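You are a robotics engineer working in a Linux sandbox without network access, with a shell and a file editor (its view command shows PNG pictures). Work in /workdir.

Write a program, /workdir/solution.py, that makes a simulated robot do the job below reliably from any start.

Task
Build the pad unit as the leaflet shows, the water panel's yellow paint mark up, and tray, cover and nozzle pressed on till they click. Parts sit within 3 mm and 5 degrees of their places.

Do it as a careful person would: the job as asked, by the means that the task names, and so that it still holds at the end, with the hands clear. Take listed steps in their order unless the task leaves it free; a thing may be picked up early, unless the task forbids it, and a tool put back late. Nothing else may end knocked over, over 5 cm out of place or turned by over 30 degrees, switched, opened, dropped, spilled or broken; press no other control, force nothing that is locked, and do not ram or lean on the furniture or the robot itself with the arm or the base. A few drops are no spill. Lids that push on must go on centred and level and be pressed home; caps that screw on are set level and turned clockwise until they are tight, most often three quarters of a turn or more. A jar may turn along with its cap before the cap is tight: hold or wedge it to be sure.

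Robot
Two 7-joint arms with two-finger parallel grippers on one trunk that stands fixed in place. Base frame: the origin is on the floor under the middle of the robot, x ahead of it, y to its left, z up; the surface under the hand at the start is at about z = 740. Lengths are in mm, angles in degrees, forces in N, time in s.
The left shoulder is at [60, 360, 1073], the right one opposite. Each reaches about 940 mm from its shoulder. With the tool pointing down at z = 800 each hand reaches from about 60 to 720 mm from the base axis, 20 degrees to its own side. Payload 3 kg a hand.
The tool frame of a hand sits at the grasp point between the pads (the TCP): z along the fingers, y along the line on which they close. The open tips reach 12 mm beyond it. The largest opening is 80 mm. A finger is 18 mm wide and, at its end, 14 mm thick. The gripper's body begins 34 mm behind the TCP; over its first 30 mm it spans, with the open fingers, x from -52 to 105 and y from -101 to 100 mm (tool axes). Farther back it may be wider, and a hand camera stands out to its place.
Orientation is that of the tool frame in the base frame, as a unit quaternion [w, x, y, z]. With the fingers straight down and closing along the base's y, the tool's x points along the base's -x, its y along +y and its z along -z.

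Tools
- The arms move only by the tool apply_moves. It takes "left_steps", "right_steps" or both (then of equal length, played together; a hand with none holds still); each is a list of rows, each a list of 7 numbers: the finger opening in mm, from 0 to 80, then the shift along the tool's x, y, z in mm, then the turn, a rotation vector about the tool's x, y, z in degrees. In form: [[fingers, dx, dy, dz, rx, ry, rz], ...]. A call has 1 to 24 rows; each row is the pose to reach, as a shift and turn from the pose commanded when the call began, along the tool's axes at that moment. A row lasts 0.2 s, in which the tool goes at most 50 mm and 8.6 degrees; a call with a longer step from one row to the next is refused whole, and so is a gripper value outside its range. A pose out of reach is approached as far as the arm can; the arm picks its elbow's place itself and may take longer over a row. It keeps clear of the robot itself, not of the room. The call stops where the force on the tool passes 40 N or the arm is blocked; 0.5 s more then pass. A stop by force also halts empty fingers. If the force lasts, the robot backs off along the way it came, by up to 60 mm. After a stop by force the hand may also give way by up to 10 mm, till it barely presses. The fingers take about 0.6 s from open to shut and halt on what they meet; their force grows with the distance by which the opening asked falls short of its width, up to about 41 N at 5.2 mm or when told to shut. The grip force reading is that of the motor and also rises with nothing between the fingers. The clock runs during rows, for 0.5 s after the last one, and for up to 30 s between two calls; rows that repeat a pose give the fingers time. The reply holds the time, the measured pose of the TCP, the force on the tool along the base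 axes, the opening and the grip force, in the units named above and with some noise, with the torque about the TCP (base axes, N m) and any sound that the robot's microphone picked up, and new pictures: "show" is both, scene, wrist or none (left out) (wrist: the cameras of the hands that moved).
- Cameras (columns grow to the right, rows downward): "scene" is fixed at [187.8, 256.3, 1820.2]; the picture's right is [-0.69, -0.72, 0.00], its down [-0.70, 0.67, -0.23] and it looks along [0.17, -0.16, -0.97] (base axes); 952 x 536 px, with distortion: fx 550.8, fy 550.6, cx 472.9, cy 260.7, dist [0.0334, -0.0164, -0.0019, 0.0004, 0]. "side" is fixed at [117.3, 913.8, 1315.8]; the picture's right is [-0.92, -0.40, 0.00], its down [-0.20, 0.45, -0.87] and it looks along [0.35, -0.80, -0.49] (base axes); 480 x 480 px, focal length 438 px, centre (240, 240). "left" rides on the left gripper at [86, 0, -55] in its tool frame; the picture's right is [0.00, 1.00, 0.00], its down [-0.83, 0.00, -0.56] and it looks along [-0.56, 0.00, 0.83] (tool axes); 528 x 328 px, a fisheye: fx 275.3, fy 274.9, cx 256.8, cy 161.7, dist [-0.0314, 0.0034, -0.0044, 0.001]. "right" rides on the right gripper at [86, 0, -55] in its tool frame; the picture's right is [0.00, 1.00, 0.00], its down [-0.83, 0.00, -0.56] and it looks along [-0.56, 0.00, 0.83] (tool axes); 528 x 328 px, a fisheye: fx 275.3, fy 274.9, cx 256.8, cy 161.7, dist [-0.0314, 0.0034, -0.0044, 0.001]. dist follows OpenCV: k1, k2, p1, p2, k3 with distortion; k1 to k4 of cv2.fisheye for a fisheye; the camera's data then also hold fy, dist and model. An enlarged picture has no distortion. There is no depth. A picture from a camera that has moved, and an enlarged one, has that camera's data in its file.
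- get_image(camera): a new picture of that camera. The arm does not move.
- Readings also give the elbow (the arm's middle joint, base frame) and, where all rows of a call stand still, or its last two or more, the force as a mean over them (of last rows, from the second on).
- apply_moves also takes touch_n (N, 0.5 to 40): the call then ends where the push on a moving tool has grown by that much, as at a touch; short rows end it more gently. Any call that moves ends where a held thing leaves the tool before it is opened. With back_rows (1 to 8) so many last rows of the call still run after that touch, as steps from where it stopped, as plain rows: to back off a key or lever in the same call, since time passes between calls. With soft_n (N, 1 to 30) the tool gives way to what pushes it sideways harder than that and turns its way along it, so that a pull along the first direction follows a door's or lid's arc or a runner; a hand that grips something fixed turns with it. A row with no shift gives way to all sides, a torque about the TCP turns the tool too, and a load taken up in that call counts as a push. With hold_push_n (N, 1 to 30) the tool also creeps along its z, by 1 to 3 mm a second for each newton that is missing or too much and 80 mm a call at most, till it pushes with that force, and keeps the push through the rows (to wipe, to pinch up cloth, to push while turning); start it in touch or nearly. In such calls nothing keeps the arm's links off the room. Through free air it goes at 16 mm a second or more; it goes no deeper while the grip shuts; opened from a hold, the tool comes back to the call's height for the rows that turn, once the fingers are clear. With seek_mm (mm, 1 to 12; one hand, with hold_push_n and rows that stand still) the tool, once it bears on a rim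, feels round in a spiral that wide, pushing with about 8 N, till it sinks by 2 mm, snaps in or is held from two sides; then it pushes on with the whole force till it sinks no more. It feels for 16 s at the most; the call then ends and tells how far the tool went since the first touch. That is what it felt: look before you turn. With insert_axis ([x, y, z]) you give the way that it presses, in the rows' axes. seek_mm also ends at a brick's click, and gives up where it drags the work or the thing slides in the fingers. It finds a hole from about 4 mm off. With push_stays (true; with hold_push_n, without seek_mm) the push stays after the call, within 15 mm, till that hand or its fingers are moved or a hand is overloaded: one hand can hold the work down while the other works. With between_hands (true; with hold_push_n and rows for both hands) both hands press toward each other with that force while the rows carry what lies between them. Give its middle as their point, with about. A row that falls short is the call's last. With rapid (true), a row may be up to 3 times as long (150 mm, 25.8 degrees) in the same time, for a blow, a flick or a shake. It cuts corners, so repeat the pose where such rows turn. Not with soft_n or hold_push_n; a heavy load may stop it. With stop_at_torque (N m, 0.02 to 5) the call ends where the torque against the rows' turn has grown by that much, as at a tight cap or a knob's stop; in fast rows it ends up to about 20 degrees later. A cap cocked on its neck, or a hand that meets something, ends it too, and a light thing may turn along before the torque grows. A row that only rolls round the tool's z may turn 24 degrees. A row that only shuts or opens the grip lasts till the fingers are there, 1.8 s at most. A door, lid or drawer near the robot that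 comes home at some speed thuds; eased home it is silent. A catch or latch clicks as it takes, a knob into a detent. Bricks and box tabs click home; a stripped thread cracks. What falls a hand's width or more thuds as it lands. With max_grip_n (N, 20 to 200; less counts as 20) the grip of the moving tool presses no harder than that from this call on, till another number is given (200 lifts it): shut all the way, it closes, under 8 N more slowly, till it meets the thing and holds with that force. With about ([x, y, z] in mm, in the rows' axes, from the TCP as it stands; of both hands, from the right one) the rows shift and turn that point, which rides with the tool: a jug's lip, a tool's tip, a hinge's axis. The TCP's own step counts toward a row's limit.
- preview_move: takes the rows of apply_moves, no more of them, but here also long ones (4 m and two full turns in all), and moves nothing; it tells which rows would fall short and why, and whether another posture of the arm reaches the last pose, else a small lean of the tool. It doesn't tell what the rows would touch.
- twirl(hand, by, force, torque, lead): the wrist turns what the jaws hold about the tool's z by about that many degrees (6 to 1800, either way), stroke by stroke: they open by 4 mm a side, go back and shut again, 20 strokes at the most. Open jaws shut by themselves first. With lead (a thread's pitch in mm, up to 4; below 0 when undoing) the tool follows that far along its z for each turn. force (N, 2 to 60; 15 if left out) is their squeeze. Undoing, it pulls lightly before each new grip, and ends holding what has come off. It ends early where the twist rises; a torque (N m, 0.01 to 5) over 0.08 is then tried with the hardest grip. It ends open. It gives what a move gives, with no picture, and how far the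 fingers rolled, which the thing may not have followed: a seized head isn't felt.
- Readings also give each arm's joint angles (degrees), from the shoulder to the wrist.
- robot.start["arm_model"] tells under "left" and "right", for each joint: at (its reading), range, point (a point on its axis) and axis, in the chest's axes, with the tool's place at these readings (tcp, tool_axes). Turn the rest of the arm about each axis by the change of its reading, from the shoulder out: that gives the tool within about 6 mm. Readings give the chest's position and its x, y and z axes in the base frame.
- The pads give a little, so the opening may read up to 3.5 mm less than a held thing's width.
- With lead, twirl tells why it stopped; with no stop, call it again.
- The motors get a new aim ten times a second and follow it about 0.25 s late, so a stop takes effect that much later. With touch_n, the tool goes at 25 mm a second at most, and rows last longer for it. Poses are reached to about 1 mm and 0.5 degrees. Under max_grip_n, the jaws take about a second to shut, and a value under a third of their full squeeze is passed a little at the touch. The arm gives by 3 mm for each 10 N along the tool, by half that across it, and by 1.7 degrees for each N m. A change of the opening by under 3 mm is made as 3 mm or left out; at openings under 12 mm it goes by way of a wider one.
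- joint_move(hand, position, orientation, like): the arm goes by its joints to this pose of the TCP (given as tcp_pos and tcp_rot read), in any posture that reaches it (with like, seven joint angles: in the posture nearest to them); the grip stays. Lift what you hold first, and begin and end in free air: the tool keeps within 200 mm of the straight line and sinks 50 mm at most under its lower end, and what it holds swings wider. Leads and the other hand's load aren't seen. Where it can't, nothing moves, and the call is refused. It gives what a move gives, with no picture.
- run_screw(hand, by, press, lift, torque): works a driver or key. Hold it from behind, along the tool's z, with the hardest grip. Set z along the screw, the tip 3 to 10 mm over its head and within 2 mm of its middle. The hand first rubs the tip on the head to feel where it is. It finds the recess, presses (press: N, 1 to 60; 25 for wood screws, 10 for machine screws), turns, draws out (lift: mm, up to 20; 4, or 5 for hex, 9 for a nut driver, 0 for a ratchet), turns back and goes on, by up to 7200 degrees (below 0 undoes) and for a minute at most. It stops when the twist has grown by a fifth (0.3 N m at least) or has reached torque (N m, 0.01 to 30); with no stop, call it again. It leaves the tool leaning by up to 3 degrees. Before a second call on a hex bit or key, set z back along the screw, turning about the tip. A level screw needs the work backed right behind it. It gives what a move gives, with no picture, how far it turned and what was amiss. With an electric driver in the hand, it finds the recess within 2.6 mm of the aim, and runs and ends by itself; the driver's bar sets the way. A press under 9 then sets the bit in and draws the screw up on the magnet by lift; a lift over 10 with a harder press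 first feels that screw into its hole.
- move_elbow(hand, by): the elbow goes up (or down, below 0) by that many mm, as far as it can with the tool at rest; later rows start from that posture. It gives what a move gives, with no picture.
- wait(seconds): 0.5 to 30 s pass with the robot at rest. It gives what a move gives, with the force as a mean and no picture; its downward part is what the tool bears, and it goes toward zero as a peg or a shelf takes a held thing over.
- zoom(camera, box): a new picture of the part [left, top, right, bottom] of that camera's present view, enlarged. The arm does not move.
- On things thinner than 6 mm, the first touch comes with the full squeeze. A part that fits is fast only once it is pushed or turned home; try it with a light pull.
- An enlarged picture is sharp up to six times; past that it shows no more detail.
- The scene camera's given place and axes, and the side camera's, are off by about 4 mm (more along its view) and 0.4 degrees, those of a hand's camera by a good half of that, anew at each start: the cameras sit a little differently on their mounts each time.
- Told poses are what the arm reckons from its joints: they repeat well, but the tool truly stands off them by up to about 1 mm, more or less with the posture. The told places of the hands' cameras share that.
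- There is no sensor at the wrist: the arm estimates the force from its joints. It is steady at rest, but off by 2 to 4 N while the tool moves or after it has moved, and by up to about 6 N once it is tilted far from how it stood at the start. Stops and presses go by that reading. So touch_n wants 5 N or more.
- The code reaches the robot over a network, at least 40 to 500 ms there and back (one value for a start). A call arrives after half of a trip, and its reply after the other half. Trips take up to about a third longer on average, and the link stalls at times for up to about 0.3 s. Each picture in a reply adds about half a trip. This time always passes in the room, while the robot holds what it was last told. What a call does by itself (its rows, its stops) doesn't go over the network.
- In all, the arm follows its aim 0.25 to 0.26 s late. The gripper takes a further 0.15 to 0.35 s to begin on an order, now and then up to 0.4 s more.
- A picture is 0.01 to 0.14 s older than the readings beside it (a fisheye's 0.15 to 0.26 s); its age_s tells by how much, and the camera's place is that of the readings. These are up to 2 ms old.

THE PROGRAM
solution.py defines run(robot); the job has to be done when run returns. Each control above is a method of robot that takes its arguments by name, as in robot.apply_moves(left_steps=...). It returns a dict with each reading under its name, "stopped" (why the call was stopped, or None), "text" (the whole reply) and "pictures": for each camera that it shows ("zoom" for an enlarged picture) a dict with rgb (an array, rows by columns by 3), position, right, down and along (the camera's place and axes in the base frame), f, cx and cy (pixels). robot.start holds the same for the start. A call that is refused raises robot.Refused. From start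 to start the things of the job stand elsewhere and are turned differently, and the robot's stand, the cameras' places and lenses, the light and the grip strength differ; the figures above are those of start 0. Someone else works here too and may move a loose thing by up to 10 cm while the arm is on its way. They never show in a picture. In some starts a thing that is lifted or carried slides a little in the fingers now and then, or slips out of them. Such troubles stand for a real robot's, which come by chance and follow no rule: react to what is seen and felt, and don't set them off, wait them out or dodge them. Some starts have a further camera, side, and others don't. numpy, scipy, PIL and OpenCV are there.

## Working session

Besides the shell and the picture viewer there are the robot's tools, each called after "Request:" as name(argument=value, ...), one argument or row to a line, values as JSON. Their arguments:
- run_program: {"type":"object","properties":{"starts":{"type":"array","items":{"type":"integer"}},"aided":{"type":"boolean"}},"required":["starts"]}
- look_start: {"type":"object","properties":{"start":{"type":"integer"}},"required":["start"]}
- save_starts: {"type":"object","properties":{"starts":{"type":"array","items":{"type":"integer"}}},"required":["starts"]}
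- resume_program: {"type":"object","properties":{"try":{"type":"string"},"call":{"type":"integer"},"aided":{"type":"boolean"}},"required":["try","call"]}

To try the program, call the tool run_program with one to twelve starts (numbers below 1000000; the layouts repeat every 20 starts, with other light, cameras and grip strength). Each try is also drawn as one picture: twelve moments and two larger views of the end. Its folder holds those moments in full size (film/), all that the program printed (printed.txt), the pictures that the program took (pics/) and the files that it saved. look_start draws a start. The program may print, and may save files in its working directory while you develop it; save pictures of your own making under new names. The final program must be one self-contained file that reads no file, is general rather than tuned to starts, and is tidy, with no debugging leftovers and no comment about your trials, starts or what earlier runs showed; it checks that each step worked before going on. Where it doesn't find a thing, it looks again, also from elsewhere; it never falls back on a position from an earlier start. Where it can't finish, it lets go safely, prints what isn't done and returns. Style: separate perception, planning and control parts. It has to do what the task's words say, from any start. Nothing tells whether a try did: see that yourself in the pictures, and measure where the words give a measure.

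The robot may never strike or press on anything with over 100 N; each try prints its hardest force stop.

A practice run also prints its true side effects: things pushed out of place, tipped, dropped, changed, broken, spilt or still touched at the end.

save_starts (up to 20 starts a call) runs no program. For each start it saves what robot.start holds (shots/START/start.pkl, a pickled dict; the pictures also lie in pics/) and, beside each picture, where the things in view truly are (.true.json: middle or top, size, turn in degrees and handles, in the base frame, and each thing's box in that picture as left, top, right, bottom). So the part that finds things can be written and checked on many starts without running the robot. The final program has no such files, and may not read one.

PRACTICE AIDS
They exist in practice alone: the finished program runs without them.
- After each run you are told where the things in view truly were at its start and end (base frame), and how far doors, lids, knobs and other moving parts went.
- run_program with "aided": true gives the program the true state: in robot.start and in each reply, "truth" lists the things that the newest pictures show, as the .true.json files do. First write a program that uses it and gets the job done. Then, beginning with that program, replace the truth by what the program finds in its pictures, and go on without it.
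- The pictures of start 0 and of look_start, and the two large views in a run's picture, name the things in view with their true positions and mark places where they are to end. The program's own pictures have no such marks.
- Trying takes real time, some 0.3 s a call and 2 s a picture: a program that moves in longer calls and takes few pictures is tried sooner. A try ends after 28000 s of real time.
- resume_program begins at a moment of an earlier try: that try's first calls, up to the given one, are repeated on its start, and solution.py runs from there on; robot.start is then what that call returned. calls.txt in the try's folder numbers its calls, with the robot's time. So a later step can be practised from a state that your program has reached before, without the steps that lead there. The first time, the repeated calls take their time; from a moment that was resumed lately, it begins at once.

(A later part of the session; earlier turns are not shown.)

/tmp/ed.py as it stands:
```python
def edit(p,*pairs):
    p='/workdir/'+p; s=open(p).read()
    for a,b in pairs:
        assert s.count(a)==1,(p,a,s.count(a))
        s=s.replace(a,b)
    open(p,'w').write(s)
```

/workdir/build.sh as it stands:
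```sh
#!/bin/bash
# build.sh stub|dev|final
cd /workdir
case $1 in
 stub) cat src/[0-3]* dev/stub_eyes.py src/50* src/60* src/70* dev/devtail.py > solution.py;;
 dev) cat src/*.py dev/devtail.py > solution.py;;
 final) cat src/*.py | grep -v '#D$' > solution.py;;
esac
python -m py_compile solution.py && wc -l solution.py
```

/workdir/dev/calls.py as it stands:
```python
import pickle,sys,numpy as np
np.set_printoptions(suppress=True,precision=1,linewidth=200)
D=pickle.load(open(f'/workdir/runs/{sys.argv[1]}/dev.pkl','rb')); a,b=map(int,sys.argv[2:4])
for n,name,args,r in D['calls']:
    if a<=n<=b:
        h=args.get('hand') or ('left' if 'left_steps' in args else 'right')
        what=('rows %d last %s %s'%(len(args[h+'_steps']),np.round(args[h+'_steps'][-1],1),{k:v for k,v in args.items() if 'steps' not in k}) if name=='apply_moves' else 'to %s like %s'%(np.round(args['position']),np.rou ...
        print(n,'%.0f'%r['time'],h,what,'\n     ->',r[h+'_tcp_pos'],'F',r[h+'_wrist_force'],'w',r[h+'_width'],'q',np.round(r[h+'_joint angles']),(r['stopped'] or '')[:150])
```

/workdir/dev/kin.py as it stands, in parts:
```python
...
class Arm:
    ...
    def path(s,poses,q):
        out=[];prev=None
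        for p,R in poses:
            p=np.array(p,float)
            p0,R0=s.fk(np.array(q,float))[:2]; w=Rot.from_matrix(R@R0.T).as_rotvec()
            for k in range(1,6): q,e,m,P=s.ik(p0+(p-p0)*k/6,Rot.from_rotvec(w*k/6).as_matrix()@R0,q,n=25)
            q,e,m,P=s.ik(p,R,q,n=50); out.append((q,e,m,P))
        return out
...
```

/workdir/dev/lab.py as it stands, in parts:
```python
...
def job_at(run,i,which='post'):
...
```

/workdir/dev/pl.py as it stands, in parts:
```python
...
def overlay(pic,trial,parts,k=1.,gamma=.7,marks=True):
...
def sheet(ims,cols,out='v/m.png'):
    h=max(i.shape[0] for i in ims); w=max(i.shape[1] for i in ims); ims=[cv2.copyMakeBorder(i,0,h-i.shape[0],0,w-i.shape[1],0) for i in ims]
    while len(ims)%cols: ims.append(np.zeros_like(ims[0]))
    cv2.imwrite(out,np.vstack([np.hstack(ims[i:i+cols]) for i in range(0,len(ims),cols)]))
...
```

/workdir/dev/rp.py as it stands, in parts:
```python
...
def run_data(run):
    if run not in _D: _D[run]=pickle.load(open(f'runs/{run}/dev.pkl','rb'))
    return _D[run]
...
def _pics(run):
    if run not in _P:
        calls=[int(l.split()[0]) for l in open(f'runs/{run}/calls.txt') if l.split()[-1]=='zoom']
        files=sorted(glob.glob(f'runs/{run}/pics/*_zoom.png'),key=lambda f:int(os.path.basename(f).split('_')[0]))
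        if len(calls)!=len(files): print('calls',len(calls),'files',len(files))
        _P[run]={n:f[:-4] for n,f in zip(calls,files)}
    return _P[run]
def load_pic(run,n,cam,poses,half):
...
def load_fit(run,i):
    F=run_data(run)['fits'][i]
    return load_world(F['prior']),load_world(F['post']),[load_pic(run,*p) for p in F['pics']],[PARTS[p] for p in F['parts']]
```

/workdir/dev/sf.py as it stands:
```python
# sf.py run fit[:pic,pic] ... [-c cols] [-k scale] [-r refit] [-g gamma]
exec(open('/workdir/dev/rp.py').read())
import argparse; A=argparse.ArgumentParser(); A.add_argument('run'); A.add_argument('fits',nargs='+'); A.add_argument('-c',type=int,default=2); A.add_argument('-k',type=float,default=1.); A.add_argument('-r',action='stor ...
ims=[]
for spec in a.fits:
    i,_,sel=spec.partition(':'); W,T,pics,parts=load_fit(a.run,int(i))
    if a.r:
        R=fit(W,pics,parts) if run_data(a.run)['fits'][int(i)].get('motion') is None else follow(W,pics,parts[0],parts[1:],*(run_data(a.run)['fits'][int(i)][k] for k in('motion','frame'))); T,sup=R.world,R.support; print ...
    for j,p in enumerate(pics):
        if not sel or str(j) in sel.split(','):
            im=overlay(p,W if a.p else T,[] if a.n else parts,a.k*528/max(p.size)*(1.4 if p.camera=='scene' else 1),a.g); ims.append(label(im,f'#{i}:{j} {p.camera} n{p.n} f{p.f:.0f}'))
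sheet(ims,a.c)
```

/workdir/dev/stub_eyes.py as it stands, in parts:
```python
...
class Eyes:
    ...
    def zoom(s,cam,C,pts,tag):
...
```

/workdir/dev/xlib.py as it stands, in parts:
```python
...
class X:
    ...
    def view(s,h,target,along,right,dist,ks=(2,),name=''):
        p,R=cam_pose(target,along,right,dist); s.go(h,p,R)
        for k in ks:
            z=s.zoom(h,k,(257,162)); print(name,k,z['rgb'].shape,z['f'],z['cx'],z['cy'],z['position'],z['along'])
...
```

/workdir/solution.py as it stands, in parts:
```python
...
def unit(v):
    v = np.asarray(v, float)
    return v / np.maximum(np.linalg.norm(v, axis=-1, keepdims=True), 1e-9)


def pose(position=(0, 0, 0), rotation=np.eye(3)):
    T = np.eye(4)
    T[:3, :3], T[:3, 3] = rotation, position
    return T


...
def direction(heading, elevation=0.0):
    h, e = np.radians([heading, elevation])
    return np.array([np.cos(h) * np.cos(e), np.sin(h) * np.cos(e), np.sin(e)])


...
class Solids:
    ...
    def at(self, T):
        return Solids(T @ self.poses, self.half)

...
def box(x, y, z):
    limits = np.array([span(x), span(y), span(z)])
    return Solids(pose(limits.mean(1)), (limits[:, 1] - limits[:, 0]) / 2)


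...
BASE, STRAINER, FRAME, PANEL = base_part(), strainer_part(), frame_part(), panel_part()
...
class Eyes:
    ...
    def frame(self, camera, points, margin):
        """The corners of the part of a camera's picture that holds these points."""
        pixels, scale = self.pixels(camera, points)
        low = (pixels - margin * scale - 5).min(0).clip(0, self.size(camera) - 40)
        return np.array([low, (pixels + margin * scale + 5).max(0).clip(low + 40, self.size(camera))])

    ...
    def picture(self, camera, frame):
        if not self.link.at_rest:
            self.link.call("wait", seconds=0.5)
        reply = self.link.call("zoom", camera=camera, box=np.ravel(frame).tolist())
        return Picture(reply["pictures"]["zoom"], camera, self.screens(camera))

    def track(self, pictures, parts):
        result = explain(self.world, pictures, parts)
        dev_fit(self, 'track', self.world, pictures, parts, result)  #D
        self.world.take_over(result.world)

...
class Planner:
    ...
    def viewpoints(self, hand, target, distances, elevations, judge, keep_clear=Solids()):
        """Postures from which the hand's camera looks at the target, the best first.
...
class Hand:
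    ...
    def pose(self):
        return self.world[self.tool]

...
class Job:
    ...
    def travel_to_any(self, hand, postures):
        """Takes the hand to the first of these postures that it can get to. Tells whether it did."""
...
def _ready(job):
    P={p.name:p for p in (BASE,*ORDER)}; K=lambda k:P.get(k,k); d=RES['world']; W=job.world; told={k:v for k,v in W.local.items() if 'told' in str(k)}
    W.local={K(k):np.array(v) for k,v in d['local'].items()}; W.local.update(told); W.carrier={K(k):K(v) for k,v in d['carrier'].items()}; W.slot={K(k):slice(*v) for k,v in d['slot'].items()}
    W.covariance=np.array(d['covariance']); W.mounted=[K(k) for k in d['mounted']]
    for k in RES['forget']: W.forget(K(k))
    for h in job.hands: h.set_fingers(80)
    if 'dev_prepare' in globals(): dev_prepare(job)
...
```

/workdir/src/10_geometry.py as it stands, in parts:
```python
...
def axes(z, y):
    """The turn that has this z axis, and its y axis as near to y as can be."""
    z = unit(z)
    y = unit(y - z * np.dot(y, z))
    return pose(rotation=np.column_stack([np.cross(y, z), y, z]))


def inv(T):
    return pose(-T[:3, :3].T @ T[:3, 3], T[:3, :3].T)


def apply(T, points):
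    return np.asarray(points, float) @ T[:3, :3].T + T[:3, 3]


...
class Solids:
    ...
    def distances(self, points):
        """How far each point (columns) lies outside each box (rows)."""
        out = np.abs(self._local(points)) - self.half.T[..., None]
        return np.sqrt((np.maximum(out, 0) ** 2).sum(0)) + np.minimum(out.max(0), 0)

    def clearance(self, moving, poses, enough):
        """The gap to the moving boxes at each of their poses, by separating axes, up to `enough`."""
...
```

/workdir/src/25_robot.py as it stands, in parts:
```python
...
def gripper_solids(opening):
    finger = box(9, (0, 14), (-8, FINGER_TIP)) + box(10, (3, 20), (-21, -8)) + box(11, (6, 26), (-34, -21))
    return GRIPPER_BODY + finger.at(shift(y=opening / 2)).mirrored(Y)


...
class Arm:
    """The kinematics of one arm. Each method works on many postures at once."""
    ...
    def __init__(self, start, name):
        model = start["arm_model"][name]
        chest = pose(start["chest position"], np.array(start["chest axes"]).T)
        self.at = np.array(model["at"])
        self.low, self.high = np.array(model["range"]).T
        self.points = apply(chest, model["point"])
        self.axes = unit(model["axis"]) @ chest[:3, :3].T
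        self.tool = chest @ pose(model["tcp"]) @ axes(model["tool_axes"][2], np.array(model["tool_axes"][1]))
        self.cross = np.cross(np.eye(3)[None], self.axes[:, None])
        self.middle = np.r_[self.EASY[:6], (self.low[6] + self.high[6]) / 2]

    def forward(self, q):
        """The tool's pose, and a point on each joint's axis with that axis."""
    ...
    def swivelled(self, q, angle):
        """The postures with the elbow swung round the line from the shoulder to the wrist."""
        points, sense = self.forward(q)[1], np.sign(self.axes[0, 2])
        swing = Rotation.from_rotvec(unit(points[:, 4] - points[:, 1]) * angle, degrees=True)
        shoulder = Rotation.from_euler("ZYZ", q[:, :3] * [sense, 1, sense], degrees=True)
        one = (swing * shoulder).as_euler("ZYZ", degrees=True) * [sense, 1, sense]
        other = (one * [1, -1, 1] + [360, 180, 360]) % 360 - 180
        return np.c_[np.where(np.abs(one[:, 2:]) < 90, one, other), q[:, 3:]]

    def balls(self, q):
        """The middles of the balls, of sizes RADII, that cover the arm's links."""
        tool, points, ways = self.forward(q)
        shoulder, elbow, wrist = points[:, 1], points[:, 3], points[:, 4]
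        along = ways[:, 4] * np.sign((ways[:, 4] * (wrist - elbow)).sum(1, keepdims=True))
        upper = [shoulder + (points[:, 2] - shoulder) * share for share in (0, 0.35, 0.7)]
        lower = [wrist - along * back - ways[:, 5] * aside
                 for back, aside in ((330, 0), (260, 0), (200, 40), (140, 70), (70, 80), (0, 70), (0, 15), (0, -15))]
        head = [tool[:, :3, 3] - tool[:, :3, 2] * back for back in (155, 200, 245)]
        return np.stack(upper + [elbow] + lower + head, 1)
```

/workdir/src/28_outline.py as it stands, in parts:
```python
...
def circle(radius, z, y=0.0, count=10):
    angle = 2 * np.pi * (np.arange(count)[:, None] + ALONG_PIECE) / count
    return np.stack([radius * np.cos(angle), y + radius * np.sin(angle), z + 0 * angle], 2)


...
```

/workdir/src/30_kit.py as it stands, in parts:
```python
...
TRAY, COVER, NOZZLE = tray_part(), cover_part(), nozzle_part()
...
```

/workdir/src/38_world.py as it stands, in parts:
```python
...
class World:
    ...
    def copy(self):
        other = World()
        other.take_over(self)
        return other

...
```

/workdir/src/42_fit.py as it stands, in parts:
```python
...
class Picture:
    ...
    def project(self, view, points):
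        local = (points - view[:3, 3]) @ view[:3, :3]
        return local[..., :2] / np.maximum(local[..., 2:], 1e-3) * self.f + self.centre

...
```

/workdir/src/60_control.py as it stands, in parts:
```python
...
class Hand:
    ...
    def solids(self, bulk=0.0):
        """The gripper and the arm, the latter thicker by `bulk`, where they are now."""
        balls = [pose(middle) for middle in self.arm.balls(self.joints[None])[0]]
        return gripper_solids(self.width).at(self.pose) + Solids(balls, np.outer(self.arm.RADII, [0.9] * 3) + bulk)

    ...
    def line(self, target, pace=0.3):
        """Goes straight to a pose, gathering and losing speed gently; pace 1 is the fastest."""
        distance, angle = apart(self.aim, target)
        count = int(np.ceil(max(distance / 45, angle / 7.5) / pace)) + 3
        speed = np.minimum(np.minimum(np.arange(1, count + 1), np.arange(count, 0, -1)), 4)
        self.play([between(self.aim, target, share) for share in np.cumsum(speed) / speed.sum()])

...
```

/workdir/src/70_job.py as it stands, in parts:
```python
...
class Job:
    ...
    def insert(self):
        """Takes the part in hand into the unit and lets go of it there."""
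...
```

```bash
cd /workdir && export OMP_NUM_THREADS=1; head -3 runs/026_start34/calls.txt; wc -l runs/026_start34/calls.txt; ls runs/026_start34/pics | head -4; ls runs/026_start34/pics | wc -l; python dev/calls.py 026_start34 160 173; grep -H "leant\|forearm\|struck\|bump" runs/02*/log.txt | cut -c1-170
```

```text
1 1.6 s apply_moves
2 3.5 s apply_moves
3 5.5 s joint_move
532 runs/026_start34/calls.txt
343_zoom.json
343_zoom.png
344_zoom.json
344_zoom.png
166
160 576 right to [ 546. -398. 1068.] like [ -7. -10.  -1. 130.  12.  60. -66.] 
     -> [546.3, -397.6, 1067.8] F [-1.1, -2.0, 1.7] w 79.8 q [ -9. -10.   1. 130.  13.  60. -66.] 
161 578 right to [ 577. -225.  904.] like [  14.   12.   -2.  130.   25.   39. -105.] 
     -> [577.0, -224.7, 904.0] F [-1.7, -1.4, -0.8] w 79.8 q [  12.   12.   -0.  130.   25.   39. -105.] 
162 579 right to [ 577. -225.  844.] like [  13.   20.    0.  130.   29.   32. -109.] 
     -> [576.8, -225.6, 843.9] F [-0.2, 0.7, 1.8] w 79.8 q [  11.   20.    2.  130.   29.   32. -109.] 
165 582 right rows 3 last [56.  0.  0.  0.  0.  0.  0.] {} 
     -> [576.8, -225.6, 844.2] F [-0.2, 1.1, 1.8] w 55.8 q [  11.   20.    2.  130.   29.   32. -109.] 
166 584 right rows 6 last [56.   0.   0.2 34.7  0.  -0.   0.2] {} 
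     -> [575.8, -216.2, 810.5] F [-0.8, 0.1, 2.1] w 55.8 q [  13.   25.    1.  129.   32.   28. -111.] 
167 587 right rows 12 last [56.  0. -0. 45.  0.  0.  0.] {'touch_n': 8.0} 
     -> [574.7, -205.9, 767.5] F [-0.2, -1.9, 1.2] w 55.8 q [  12.   31.    4.  127.   35.   24. -113.] 
170 590 right rows 4 last [56.   0.4 -0.2 -0.2 -0.   0.  -0.1] {} 
     -> [574.6, -205.8, 767.5] F [1.1, -3.0, 1.0] w 56.0 q [  12.   31.    4.  127.   35.   23. -113.] 
171 592 right rows 4 last [0. 0. 0. 0. 0. 0. 0.] {} 
     -> [573.7, -205.2, 767.3] F [-0.2, -1.5, -1.0] w 45.8 q [  12.   31.    4.  127.   35.   23. -113.] 
172 594 right rows 4 last [ 0.  -2.6  0.  -9.7  0.   0.   0. ] {} 
     -> [574.3, -204.7, 777.5] F [-0.9, -0.7, 0.5] w 45.8 q [  12.   30.    4.  128.   34.   24. -112.] 
173 596 right rows 9 last [  0.  -0.   0. -70.   0.  -0.   0.] {} 
     -> [576.8, -223.6, 844.9] F [0.5, 0.8, -2.0] w 45.8 q [  12.   20.    1.  130.   29.   32. -109.] 
runs/026_start34/log.txt:167   587 TEXT ['the right forearm leant on something, up to 8 N']
```

```bash
cd /workdir && export OMP_NUM_THREADS=1; python - <<'EOF'
exec(open('dev/lab.py').read())
job=job_at('026_start34',39); h=job.hands[1]; W=job.world
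obs=W.solids([NOZZLE]); 
for c in job.D['calls']:
    if c[0] in (162,166,167,171):
        q=np.array(c[3]['right_joint angles'])[None]; b=h.arm.balls(q)[0]
        d=obs.distances(b).min(0)-Arm.RADII
        print(c[0],np.round(d)); 
        if c[0]==167: print(np.round(b)); print(np.round(h.arm.forward(q)[1][0])); print(obs.clearance(gripper_solids(56),h.arm.forward(q)[0],50))
print(W[TRAY][:3,3],W[COVER][:3,3])
EOF
python - <<'EOF'
import re
s=open('/workdir/dev/rp.py').read()
s=s.replace("""        if len(calls)!=len(files): print('calls',len(calls),'files',len(files))
""","""        if len(calls)!=len(files):
            calls=calls[-len(files):]; first=run_data(run)['fits'][0]['pics'][0][0]; calls=[c-calls[0]+first for c in calls]
""")
open('/workdir/dev/rp.py','w').write(s)
EOF
python dev/sf.py 026_start34 27 28 29 30:0,1,2 31:0,1 -c 3 -k 0.85; ls runs/026_start34/film
```

```text
162 [438. 445. 439. 359. 308. 243. 223. 212. 184. 140.  88.  64.  67.  79.  91.]
166 [438. 436. 420. 331. 276. 213. 197. 193. 172. 129.  77.  53.  58.  69.  81.]
167 [438. 424. 396. 296. 235. 176. 169. 175. 161. 118.  67.  43.  48.  59.  71.]
[[  60. -360. 1073.]
 [ 116. -348. 1168.]
 [ 171. -336. 1262.]
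 [ 287. -306. 1301.]
 [ 380. -279. 1282.]
 [ 405. -270. 1217.]
 [ 414. -299. 1152.]
 [ 427. -319. 1089.]
 [ 449. -319. 1022.]
 [ 476. -300.  959.]
 [ 492. -250.  973.]
 [ 501. -222.  980.]
 [ 579. -246.  917.]
 [ 581. -258.  960.]
 [ 582. -270. 1004.]]
[[  60. -360. 1073.]
 [  60. -360. 1073.]
 [ 219. -326. 1344.]
 [ 287. -306. 1301.]
 [ 497. -236.  976.]
 [ 497. -236.  976.]
 [ 578. -232.  864.]]
[4.4]
171 [438. 424. 396. 296. 235. 176. 169. 176. 161. 118.  67.  44.  47.  59.  70.]
[ 590.1  -14.7 1090.8] [ 590.1  -14.7 1110.8]
00_0s.png
01_32s.png
02_58s.png
03_95s.png
04_121s.png
05_177s.png
06_220s.png
07_325s.png
08_400s.png
09_553s.png
10_645s.png
11_685s.png
```

View /workdir/v/m.png

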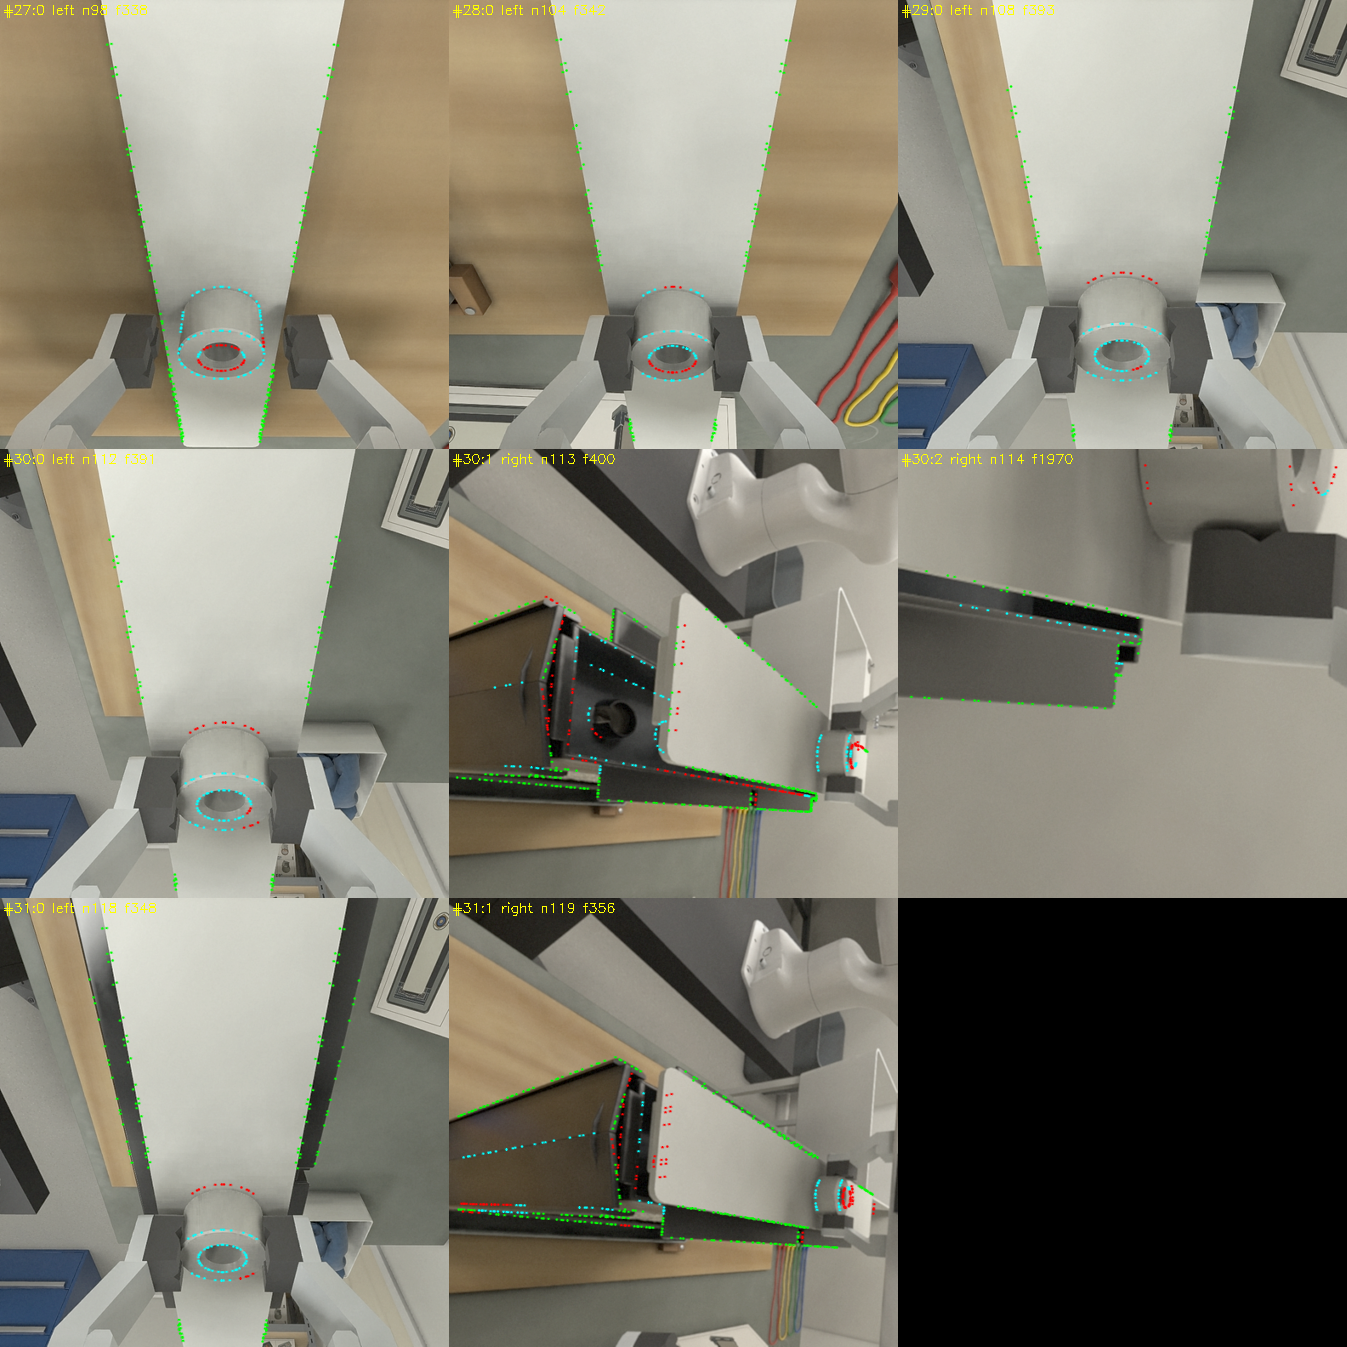

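```bash
cd /workdir && export OMP_NUM_THREADS=1; cp solution.py /tmp/sol_resume34.py; ./build.sh dev && python dev/resume.py 026_start34 39 2>&1 | tail -1; python - <<'EOF'
import pickle
# the resumed try's start has no arm model: take it from the first try
a=pickle.load(open('/workdir/runs/026_start34/dev.pkl','rb')); print(a['start'].keys())
EOF
```

```text
2349 solution.py
dict_keys(['stopped', 'text', 'time', 'left_tcp_pos', 'left_tcp_rot', 'left_wrist_force', 'left_mean force', 'left_moment', 'left_width', 'left_grasp_force', 'left_joint angles', 'left_elbow', 'right_tcp_pos', 'right_tcp_rot', 'right_wrist_force', 'right_mean force', 'right_moment', 'right_width', 'right_grasp_force', 'right_joint angles', 'right_elbow', 'chest position', 'chest axes', 'truth', 'arm_model'])
```

```bash
cd /workdir && cat >> solution.py <<'EOF'

def dev_prepare(job):
    left,right=job.hands
    target=np.array([585,-175,890.])
    for heading in (180,200):
        views=job.planner.viewpoints(left,target,(230,300),(8,20,35),lambda view:40*np.linalg.norm(unit(view[:3,3]-target)-direction(heading,12)))
        job.travel_to_any(left,views)
        job.eyes.picture('left',job.eyes.frame('left',box(60,110,130).at(pose(target)).corners,5))
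        job.eyes.track([job.eyes.picture('left',job.eyes.frame('left',box(60,110,130).at(pose(target)).corners,5))],[FRAME])
    job.eyes.track([job.eyes.picture('scene',job.eyes.frame('scene',box(90,130,150).at(pose(target)).corners,5))],[FRAME])
    raise KeyError
EOF
sed -i 's/^    for h in job.hands: h.set_fingers(80)$//' solution.py; sed -n 469,473p runs/026_start34/calls.txt
```

```text
469 586.9 s apply_moves
470 588.0 s wait
471 588.1 s zoom
472 589.7 s apply_moves
473 592.0 s apply_moves
```

Request:
resume_program(
  try="026_start34",
  call=471,
  aided=true,
)

```text
start 34: the program ran to its end; ended at 602 s after 14 calls; force stops 0; side effects: pad board is still touched; pad short frame is still touched; picture: runs/027_start34/film.png
truly, at the start (base frame, mm): drain strainer middle [501.0, -175.0, 764.0], turned 177.0 degrees; short pad frame middle [529.0, 307.0, 780.0], turned -90.0 degrees; small water panel middle [530.0, -330.0, 878.0], turned -33.0 degrees; black water tray middle [414.0, -68.0, 777.0], turned -85.0 degrees; splash cover middle [555.0, 307.0, 765.0], turned 0.0 degrees; feed nozzle middle [574.0, -202.0, 762.0], turned -98.0 degrees; drain base middle [590.0, -15.0, 804.0], turned -90.0 degrees; pad leaflet middle [909.0, 163.0, 873.0], turned -95.0 degrees; pad kit board middle [530.0, 30.0, 761.0], turned -90.0 degrees
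truly, at the end (base frame, mm): drain strainer middle [590.0, -14.0, 770.0], turned 174.0 degrees; short pad frame middle [595.0, -13.0, 935.0], turned -90.0 degrees; small water panel middle [596.0, -14.0, 939.0], turned -90.0 degrees; black water tray middle [601.0, -13.0, 1066.0], turned -90.0 degrees; splash cover middle [602.0, -13.0, 1097.0], turned -90.0 degrees; feed nozzle middle [574.0, -202.0, 762.0], turned -98.0 degrees; drain base middle [590.0, -14.0, 805.0], turned -90.0 degrees; pad kit board middle [530.0, 30.0, 761.0], turned -90.0 degrees; white laundry tote middle [735.0, -516.0, 777.0], turned -180.0 degrees; blue work t-shirt middle [758.0, -508.0, 788.0], its own corners (two of the hem, then the upper outer ends) [[749.0, -414.0, 749.0], [777.0, -518.0, 746.0], [628.0, -427.0, 756.0], [817.0, -439.0, 745.0]], the middle of its top edge [726.0, -617.0, 749.0], 12% lying open
EXC KeyError()
```

```bash
cd /workdir && export OMP_NUM_THREADS=1; cat runs/027_start34/log.txt | cut -c1-200 | head -20; ls runs/027_start34/pics; python - <<'EOF'
import cv2,glob,numpy as np
fs=sorted(glob.glob('/workdir/runs/027_start34/pics/*zoom.png'))
ims=[cv2.imread(f) for f in fs]; ims=[ims[i] for i in (0,2,4)]
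ims=[cv2.resize(i,None,fx=520/i.shape[0],fy=520/i.shape[0],interpolation=cv2.INTER_CUBIC) for i in ims]
cv2.imwrite('/workdir/v/m.png',np.hstack(ims))
EOF
```

```text
  1     0 views left 20 [([-297, 0, 42], 2.8, 5.5), ([-228, 0, 32], 2.8, 6.0), ([-282, 0, 103], 5.6, 7.7)]
  5   597 follow left 3 597.0s 134.0 want [  68   18    0  139 -134   66 -103] off 0.8
  8   598 #0 track l frame 0.51 d0.2/0.0 T-B[5.1 1.4 1.5] y-90.0 t3
  8   598 views left 20 [([-279, -102, 42], 2.8, 5.0), ([-265, -96, 103], 5.6, 7.6), ([-282, 0, 103], 14.4, 16.6)]
  9   600 TEXT ['the right forearm leant on something, up to 4 N']
  9   600 follow left 2 2.0s 30.0 want [  76   31    0  118 -104   73 -118] off 0.6
 12   601 #1 track l frame 0.00 d0.0/0.0 T-B[5.1 1.4 1.5] y-90.0 t3
 13   601 #2 track s frame 0.00 d0.0/0.0 T-B[5.1 1.4 1.5] y-90.0 t3
Traceback (most recent call last):
  File "solution.py", line 2342, in run
    try: _run(robot)
         ~~~~^^^^^^^
  File "solution.py", line 2300, in run
    Job(robot).run()
    ~~~~~~~~~~~~~~^^
  File "solution.py", line 2284, in run
    self.persist(self.get_ready)
    ~~~~~~~~~~~~^^^^^^^^^^^^^^^^
  File "solution.py", line 2275, in persist
    return step(*arguments)
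521_zoom.json
521_zoom.png
528_zoom.json
528_zoom.png
529_zoom.json
529_zoom.png
532_zoom.json
532_zoom.png
533_zoom.json
533_zoom.png
534_zoom.json
534_zoom.png
535_scene.json
535_scene.png
```

View /workdir/v/m.png

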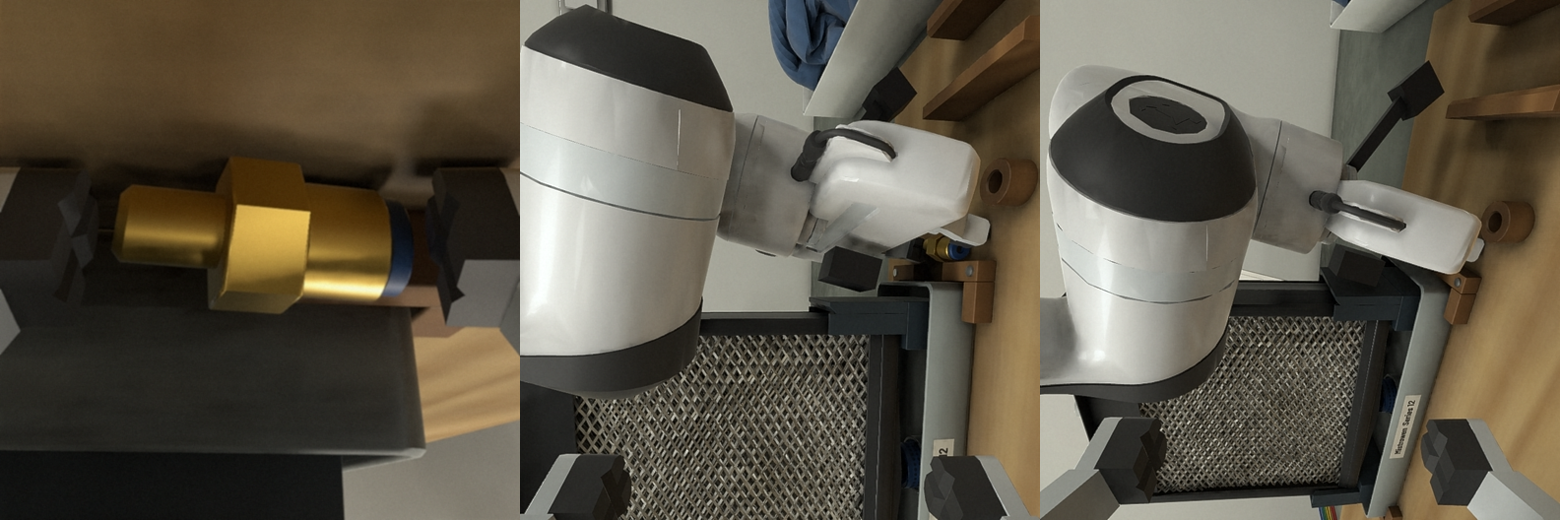

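```bash
cd /workdir && export OMP_NUM_THREADS=1; python - <<'EOF'
exec(open('dev/lab.py').read())
import json
job=job_at('026_start34',39); h=job.hands[1]; W=job.world
D=pickle.load(open('runs/027_start34/dev.pkl','rb')); q=np.array(D['calls'][-1][3]['right_joint angles'])[None]; print(q, D['calls'][-1][3]['right_tcp_pos'])
ims=[]
for n in (528,532,534):
    c=json.load(open(f'runs/027_start34/pics/{n}_zoom.json')); im=cv2.imread(f'runs/027_start34/pics/{n}_zoom.png')
    k=560/im.shape[0]; im=cv2.resize(im,None,fx=k,fy=k,interpolation=cv2.INTER_CUBIC)
    C=pose(c['position'],np.column_stack([c['right'],c['down'],c['along']])); print(c['position'],c['f'])
    def pr(P):
        l=apply(inv(C),P); return (l[...,:2]/l[...,2:]*c['f']+[c['cx'],c['cy']])*k, c['f']*k/l[...,2]
    b=h.arm.balls(q)[0]; px,s=pr(b)
    for p,sc,r in list(zip(px,s,Arm.RADII))[6:]: cv2.circle(im,tuple(p.astype(int).tolist()),int(sc*r),(0,0,255),1)
    tool,pts,ways=h.arm.forward(q)
    for j in (4,5,6):
        a,_=pr(np.array([pts[0,j]-ways[0,j]*60,pts[0,j]+ways[0,j]*60])); cv2.line(im,*[tuple(x.astype(int).tolist()) for x in a],(0,255,0),1)
    for p in pr(gripper_solids(56).at(tool[0]).corners)[0]: cv2.circle(im,tuple(p.astype(int).tolist()),2,(255,255,0),-1)
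    ims.append(im)
cv2.imwrite('v/m.png',np.hstack(ims))
EOF
```

```text
[[  12.1   31.1    3.9  127.    34.5   23.5 -113.1]] [574.2, -205.5, 767.5]
[288.2, -175.4, 931.5] 389.9
[306.5, -276.9, 931.2] 337.5
[956.6, 181.2, 2142.5] 2494.2
```

View /workdir/v/m.png

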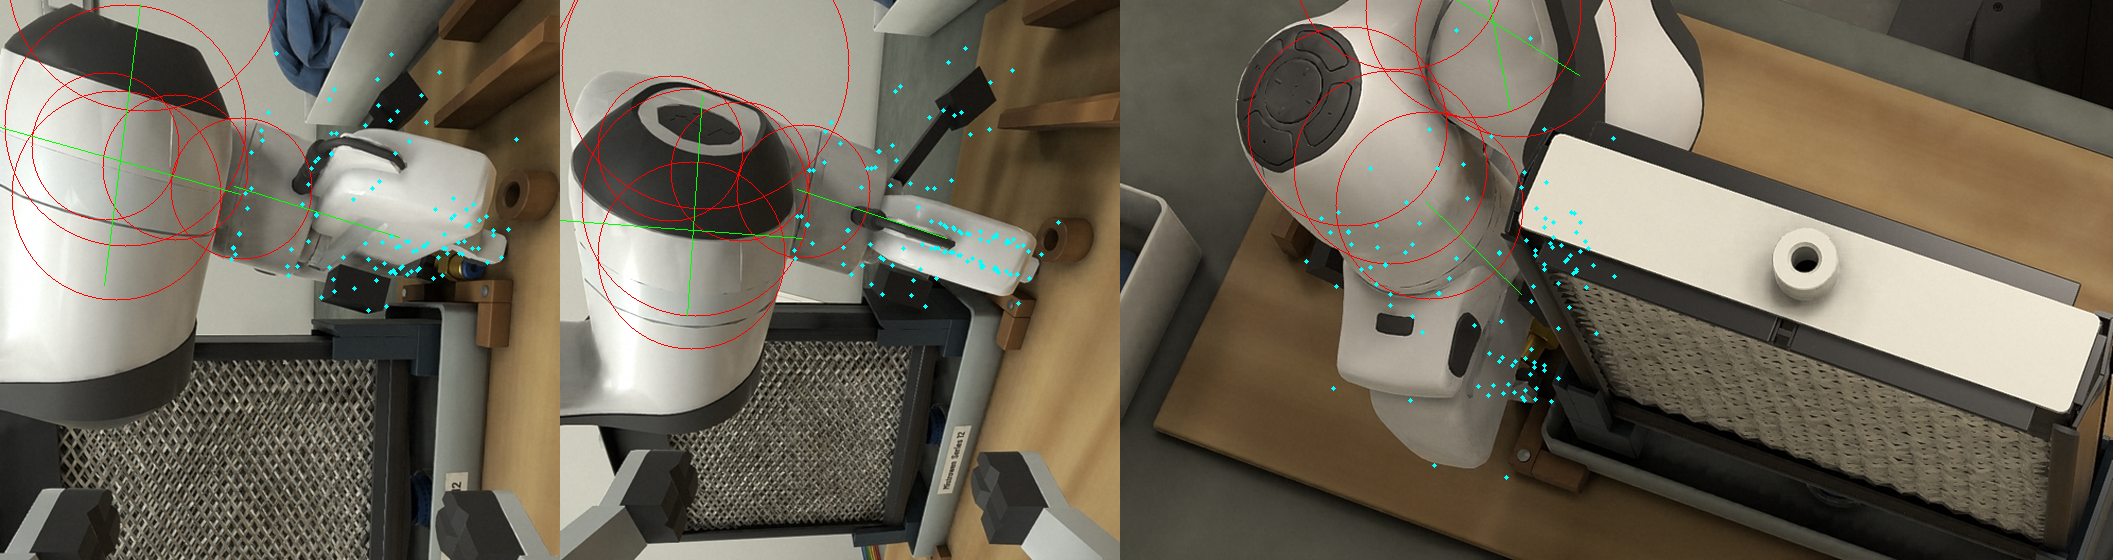

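```bash
cd /workdir && export OMP_NUM_THREADS=1; cat > dev/armov.py <<'EOF'
exec(open('dev/lab.py').read())
import json
ims=[]
for spec in sys.argv[1:]:
    n,cam=spec.split(':'); S=pickle.load(open(f'shots/{n}/start.pkl','rb')); c=S['pictures'][cam]; im=c['rgb'][...,::-1].copy()
    k=480/im.shape[0]; im=cv2.resize(im,None,fx=k,fy=k,interpolation=cv2.INTER_CUBIC)
    C=pose(c['position'],np.column_stack([c['right'],c['down'],c['along']]))
    for name,col in (('left',(0,0,255)),('right',(255,128,0))):
        arm=Arm(S,name); q=np.array(S[name+'_joint angles'])[None]; l=apply(inv(C),arm.balls(q)[0])
        for p,r in list(zip(l,Arm.RADII))[3:]:
            if p[2]>100: cv2.circle(im,tuple(((p[:2]/p[2]*c['f']+[c['cx'],c['cy']])*k).astype(int).tolist()),int(r*c['f']*k/p[2]),col,1)
    ims.append(im)
    print({h:(np.round(S['arm_model'][h]['axis'],2).tolist()) for h in('left','right')})
h=max(i.shape[0] for i in ims); w=max(i.shape[1] for i in ims); ims=[cv2.copyMakeBorder(i,0,h-i.shape[0],0,w-i.shape[1],0) for i in ims]
cv2.imwrite('v/m.png',np.vstack([np.hstack(ims[i:i+2]) for i in range(0,len(ims),2)]))
EOF
python dev/armov.py 0:scene 0:side 14:scene 3:scene
```

```text
{'left': [[0.0, 0.0, -1.0], [0.08, 1.0, 0.0], [0.34, -0.03, -0.94], [0.2, 0.98, 0.04], [-0.81, 0.14, 0.57], [0.17, 0.99, 0.0], [-0.0, 0.0, 1.0]], 'right': [[0.0, 0.0, 1.0], [-0.26, 0.97, 0.0], [-0.07, -0.02, 1.0], [-0.34, 0.94, -0.01], [0.79, 0.28, -0.55], [-0.34, 0.94, -0.0], [-0.0, -0.0, -1.0]]}
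{'left': [[0.0, 0.0, -1.0], [0.08, 1.0, 0.0], [0.34, -0.03, -0.94], [0.2, 0.98, 0.04], [-0.81, 0.14, 0.57], [0.17, 0.99, 0.0], [-0.0, 0.0, 1.0]], 'right': [[0.0, 0.0, 1.0], [-0.26, 0.97, 0.0], [-0.07, -0.02, 1.0], [-0.34, 0.94, -0.01], [0.79, 0.28, -0.55], [-0.34, 0.94, -0.0], [-0.0, -0.0, -1.0]]}
{'left': [[0.0, 0.0, -1.0], [0.22, 0.98, 0.0], [0.03, -0.01, -1.0], [0.31, 0.95, 0.0], [-0.87, 0.28, 0.4], [0.31, 0.95, 0.0], [-0.0, 0.0, 1.0]], 'right': [[0.0, 0.0, 1.0], [-0.13, 0.99, 0.0], [-0.44, -0.06, 0.89], [-0.22, 0.97, -0.05], [0.92, 0.19, -0.35], [-0.21, 0.98, 0.0], [0.0, 0.0, -1.0]]}
{'left': [[0.0, 0.0, -1.0], [0.16, 0.99, 0.0], [0.07, -0.01, -1.0], [0.24, 0.97, 0.01], [-0.9, 0.22, 0.37], [0.23, 0.97, -0.0], [0.0, 0.0, 1.0]], 'right': [[0.0, 0.0, 1.0], [-0.0, 1.0, 0.0], [-0.27, -0.0, 0.96], [-0.08, 1.0, -0.02], [0.94, 0.06, -0.33], [-0.07, 1.0, 0.0], [-0.0, 0.0, -1.0]]}
```

View /workdir/v/m.png

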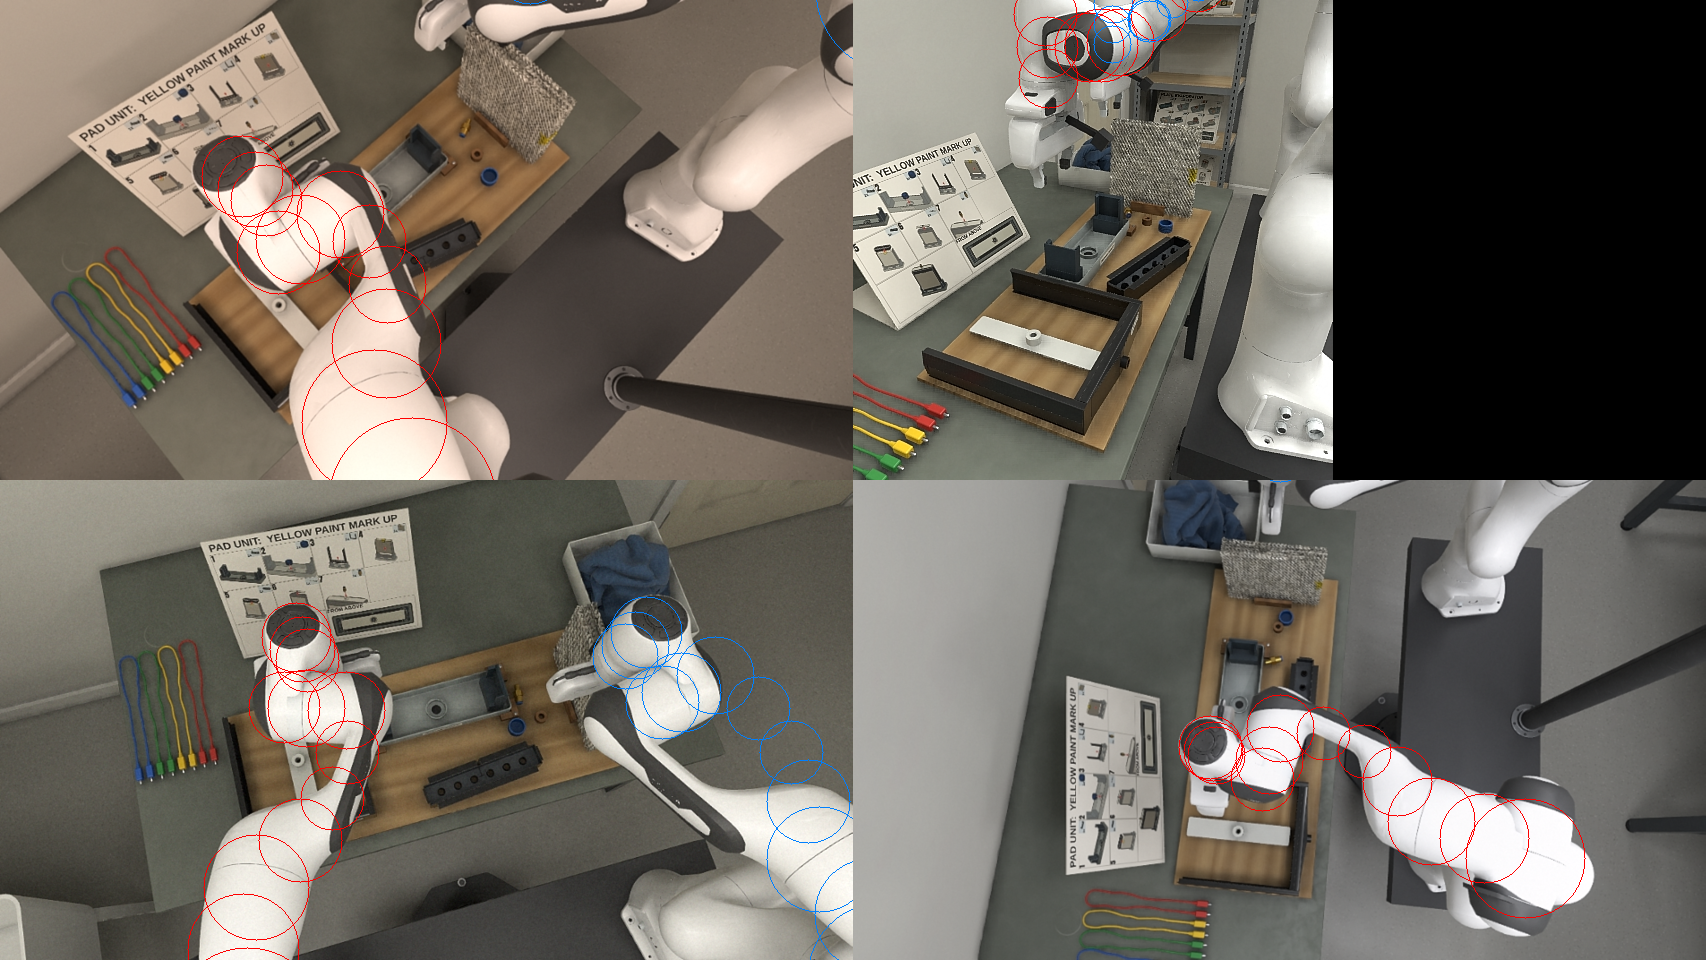

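```bash
cd /workdir && export OMP_NUM_THREADS=1; python - <<'EOF'
import sys; sys.path.insert(0,'dev'); from ed import edit
edit('src/25_robot.py',
 ('''        self.cross = np.cross''','''        self.sense = np.sign(self.axes[0, 2])       # the arms are mirror images of each other
        self.cross = np.cross'''),
 ('''        points, sense = self.forward(q)[1], np.sign(self.axes[0, 2])
''','''        points, signs = self.forward(q)[1], [self.sense, 1, self.sense]
'''),
 ('''q[:, :3] * [sense, 1, sense]''','''q[:, :3] * signs'''),
 ('''degrees=True) * [sense, 1, sense]''','''degrees=True) * signs'''),
 ('''wrist - along * back - ways[:, 5] * aside''','''wrist - along * back + self.sense * ways[:, 5] * aside'''))
EOF
python dev/armov.py 14:scene 9:scene 5:scene 12:scene >/dev/null; cp v/m.png v/a.png; python - <<'EOF'
exec(open('dev/rp.py').read())
ims=[]
for run,i in (('026_start34',27),('026_start34',28),('026_start34',29)):
    W,T,pics,parts=load_fit(run,i); p=pics[0]
    c=p.project(T[p.camera],apply(T[COVER],(0,0,-6))); k=4
    for parts in ([],[COVER]):
        im=overlay(p,T,parts,k,1.5,marks=False); x,y=(c*k).astype(int); r=250
        ims.append(cv2.copyMakeBorder(im,r,r,r,r,0)[y:y+2*r,x:x+2*r])
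sheet(ims[::2]+ims[1::2],3)
EOF
```

```text
(no output)
```

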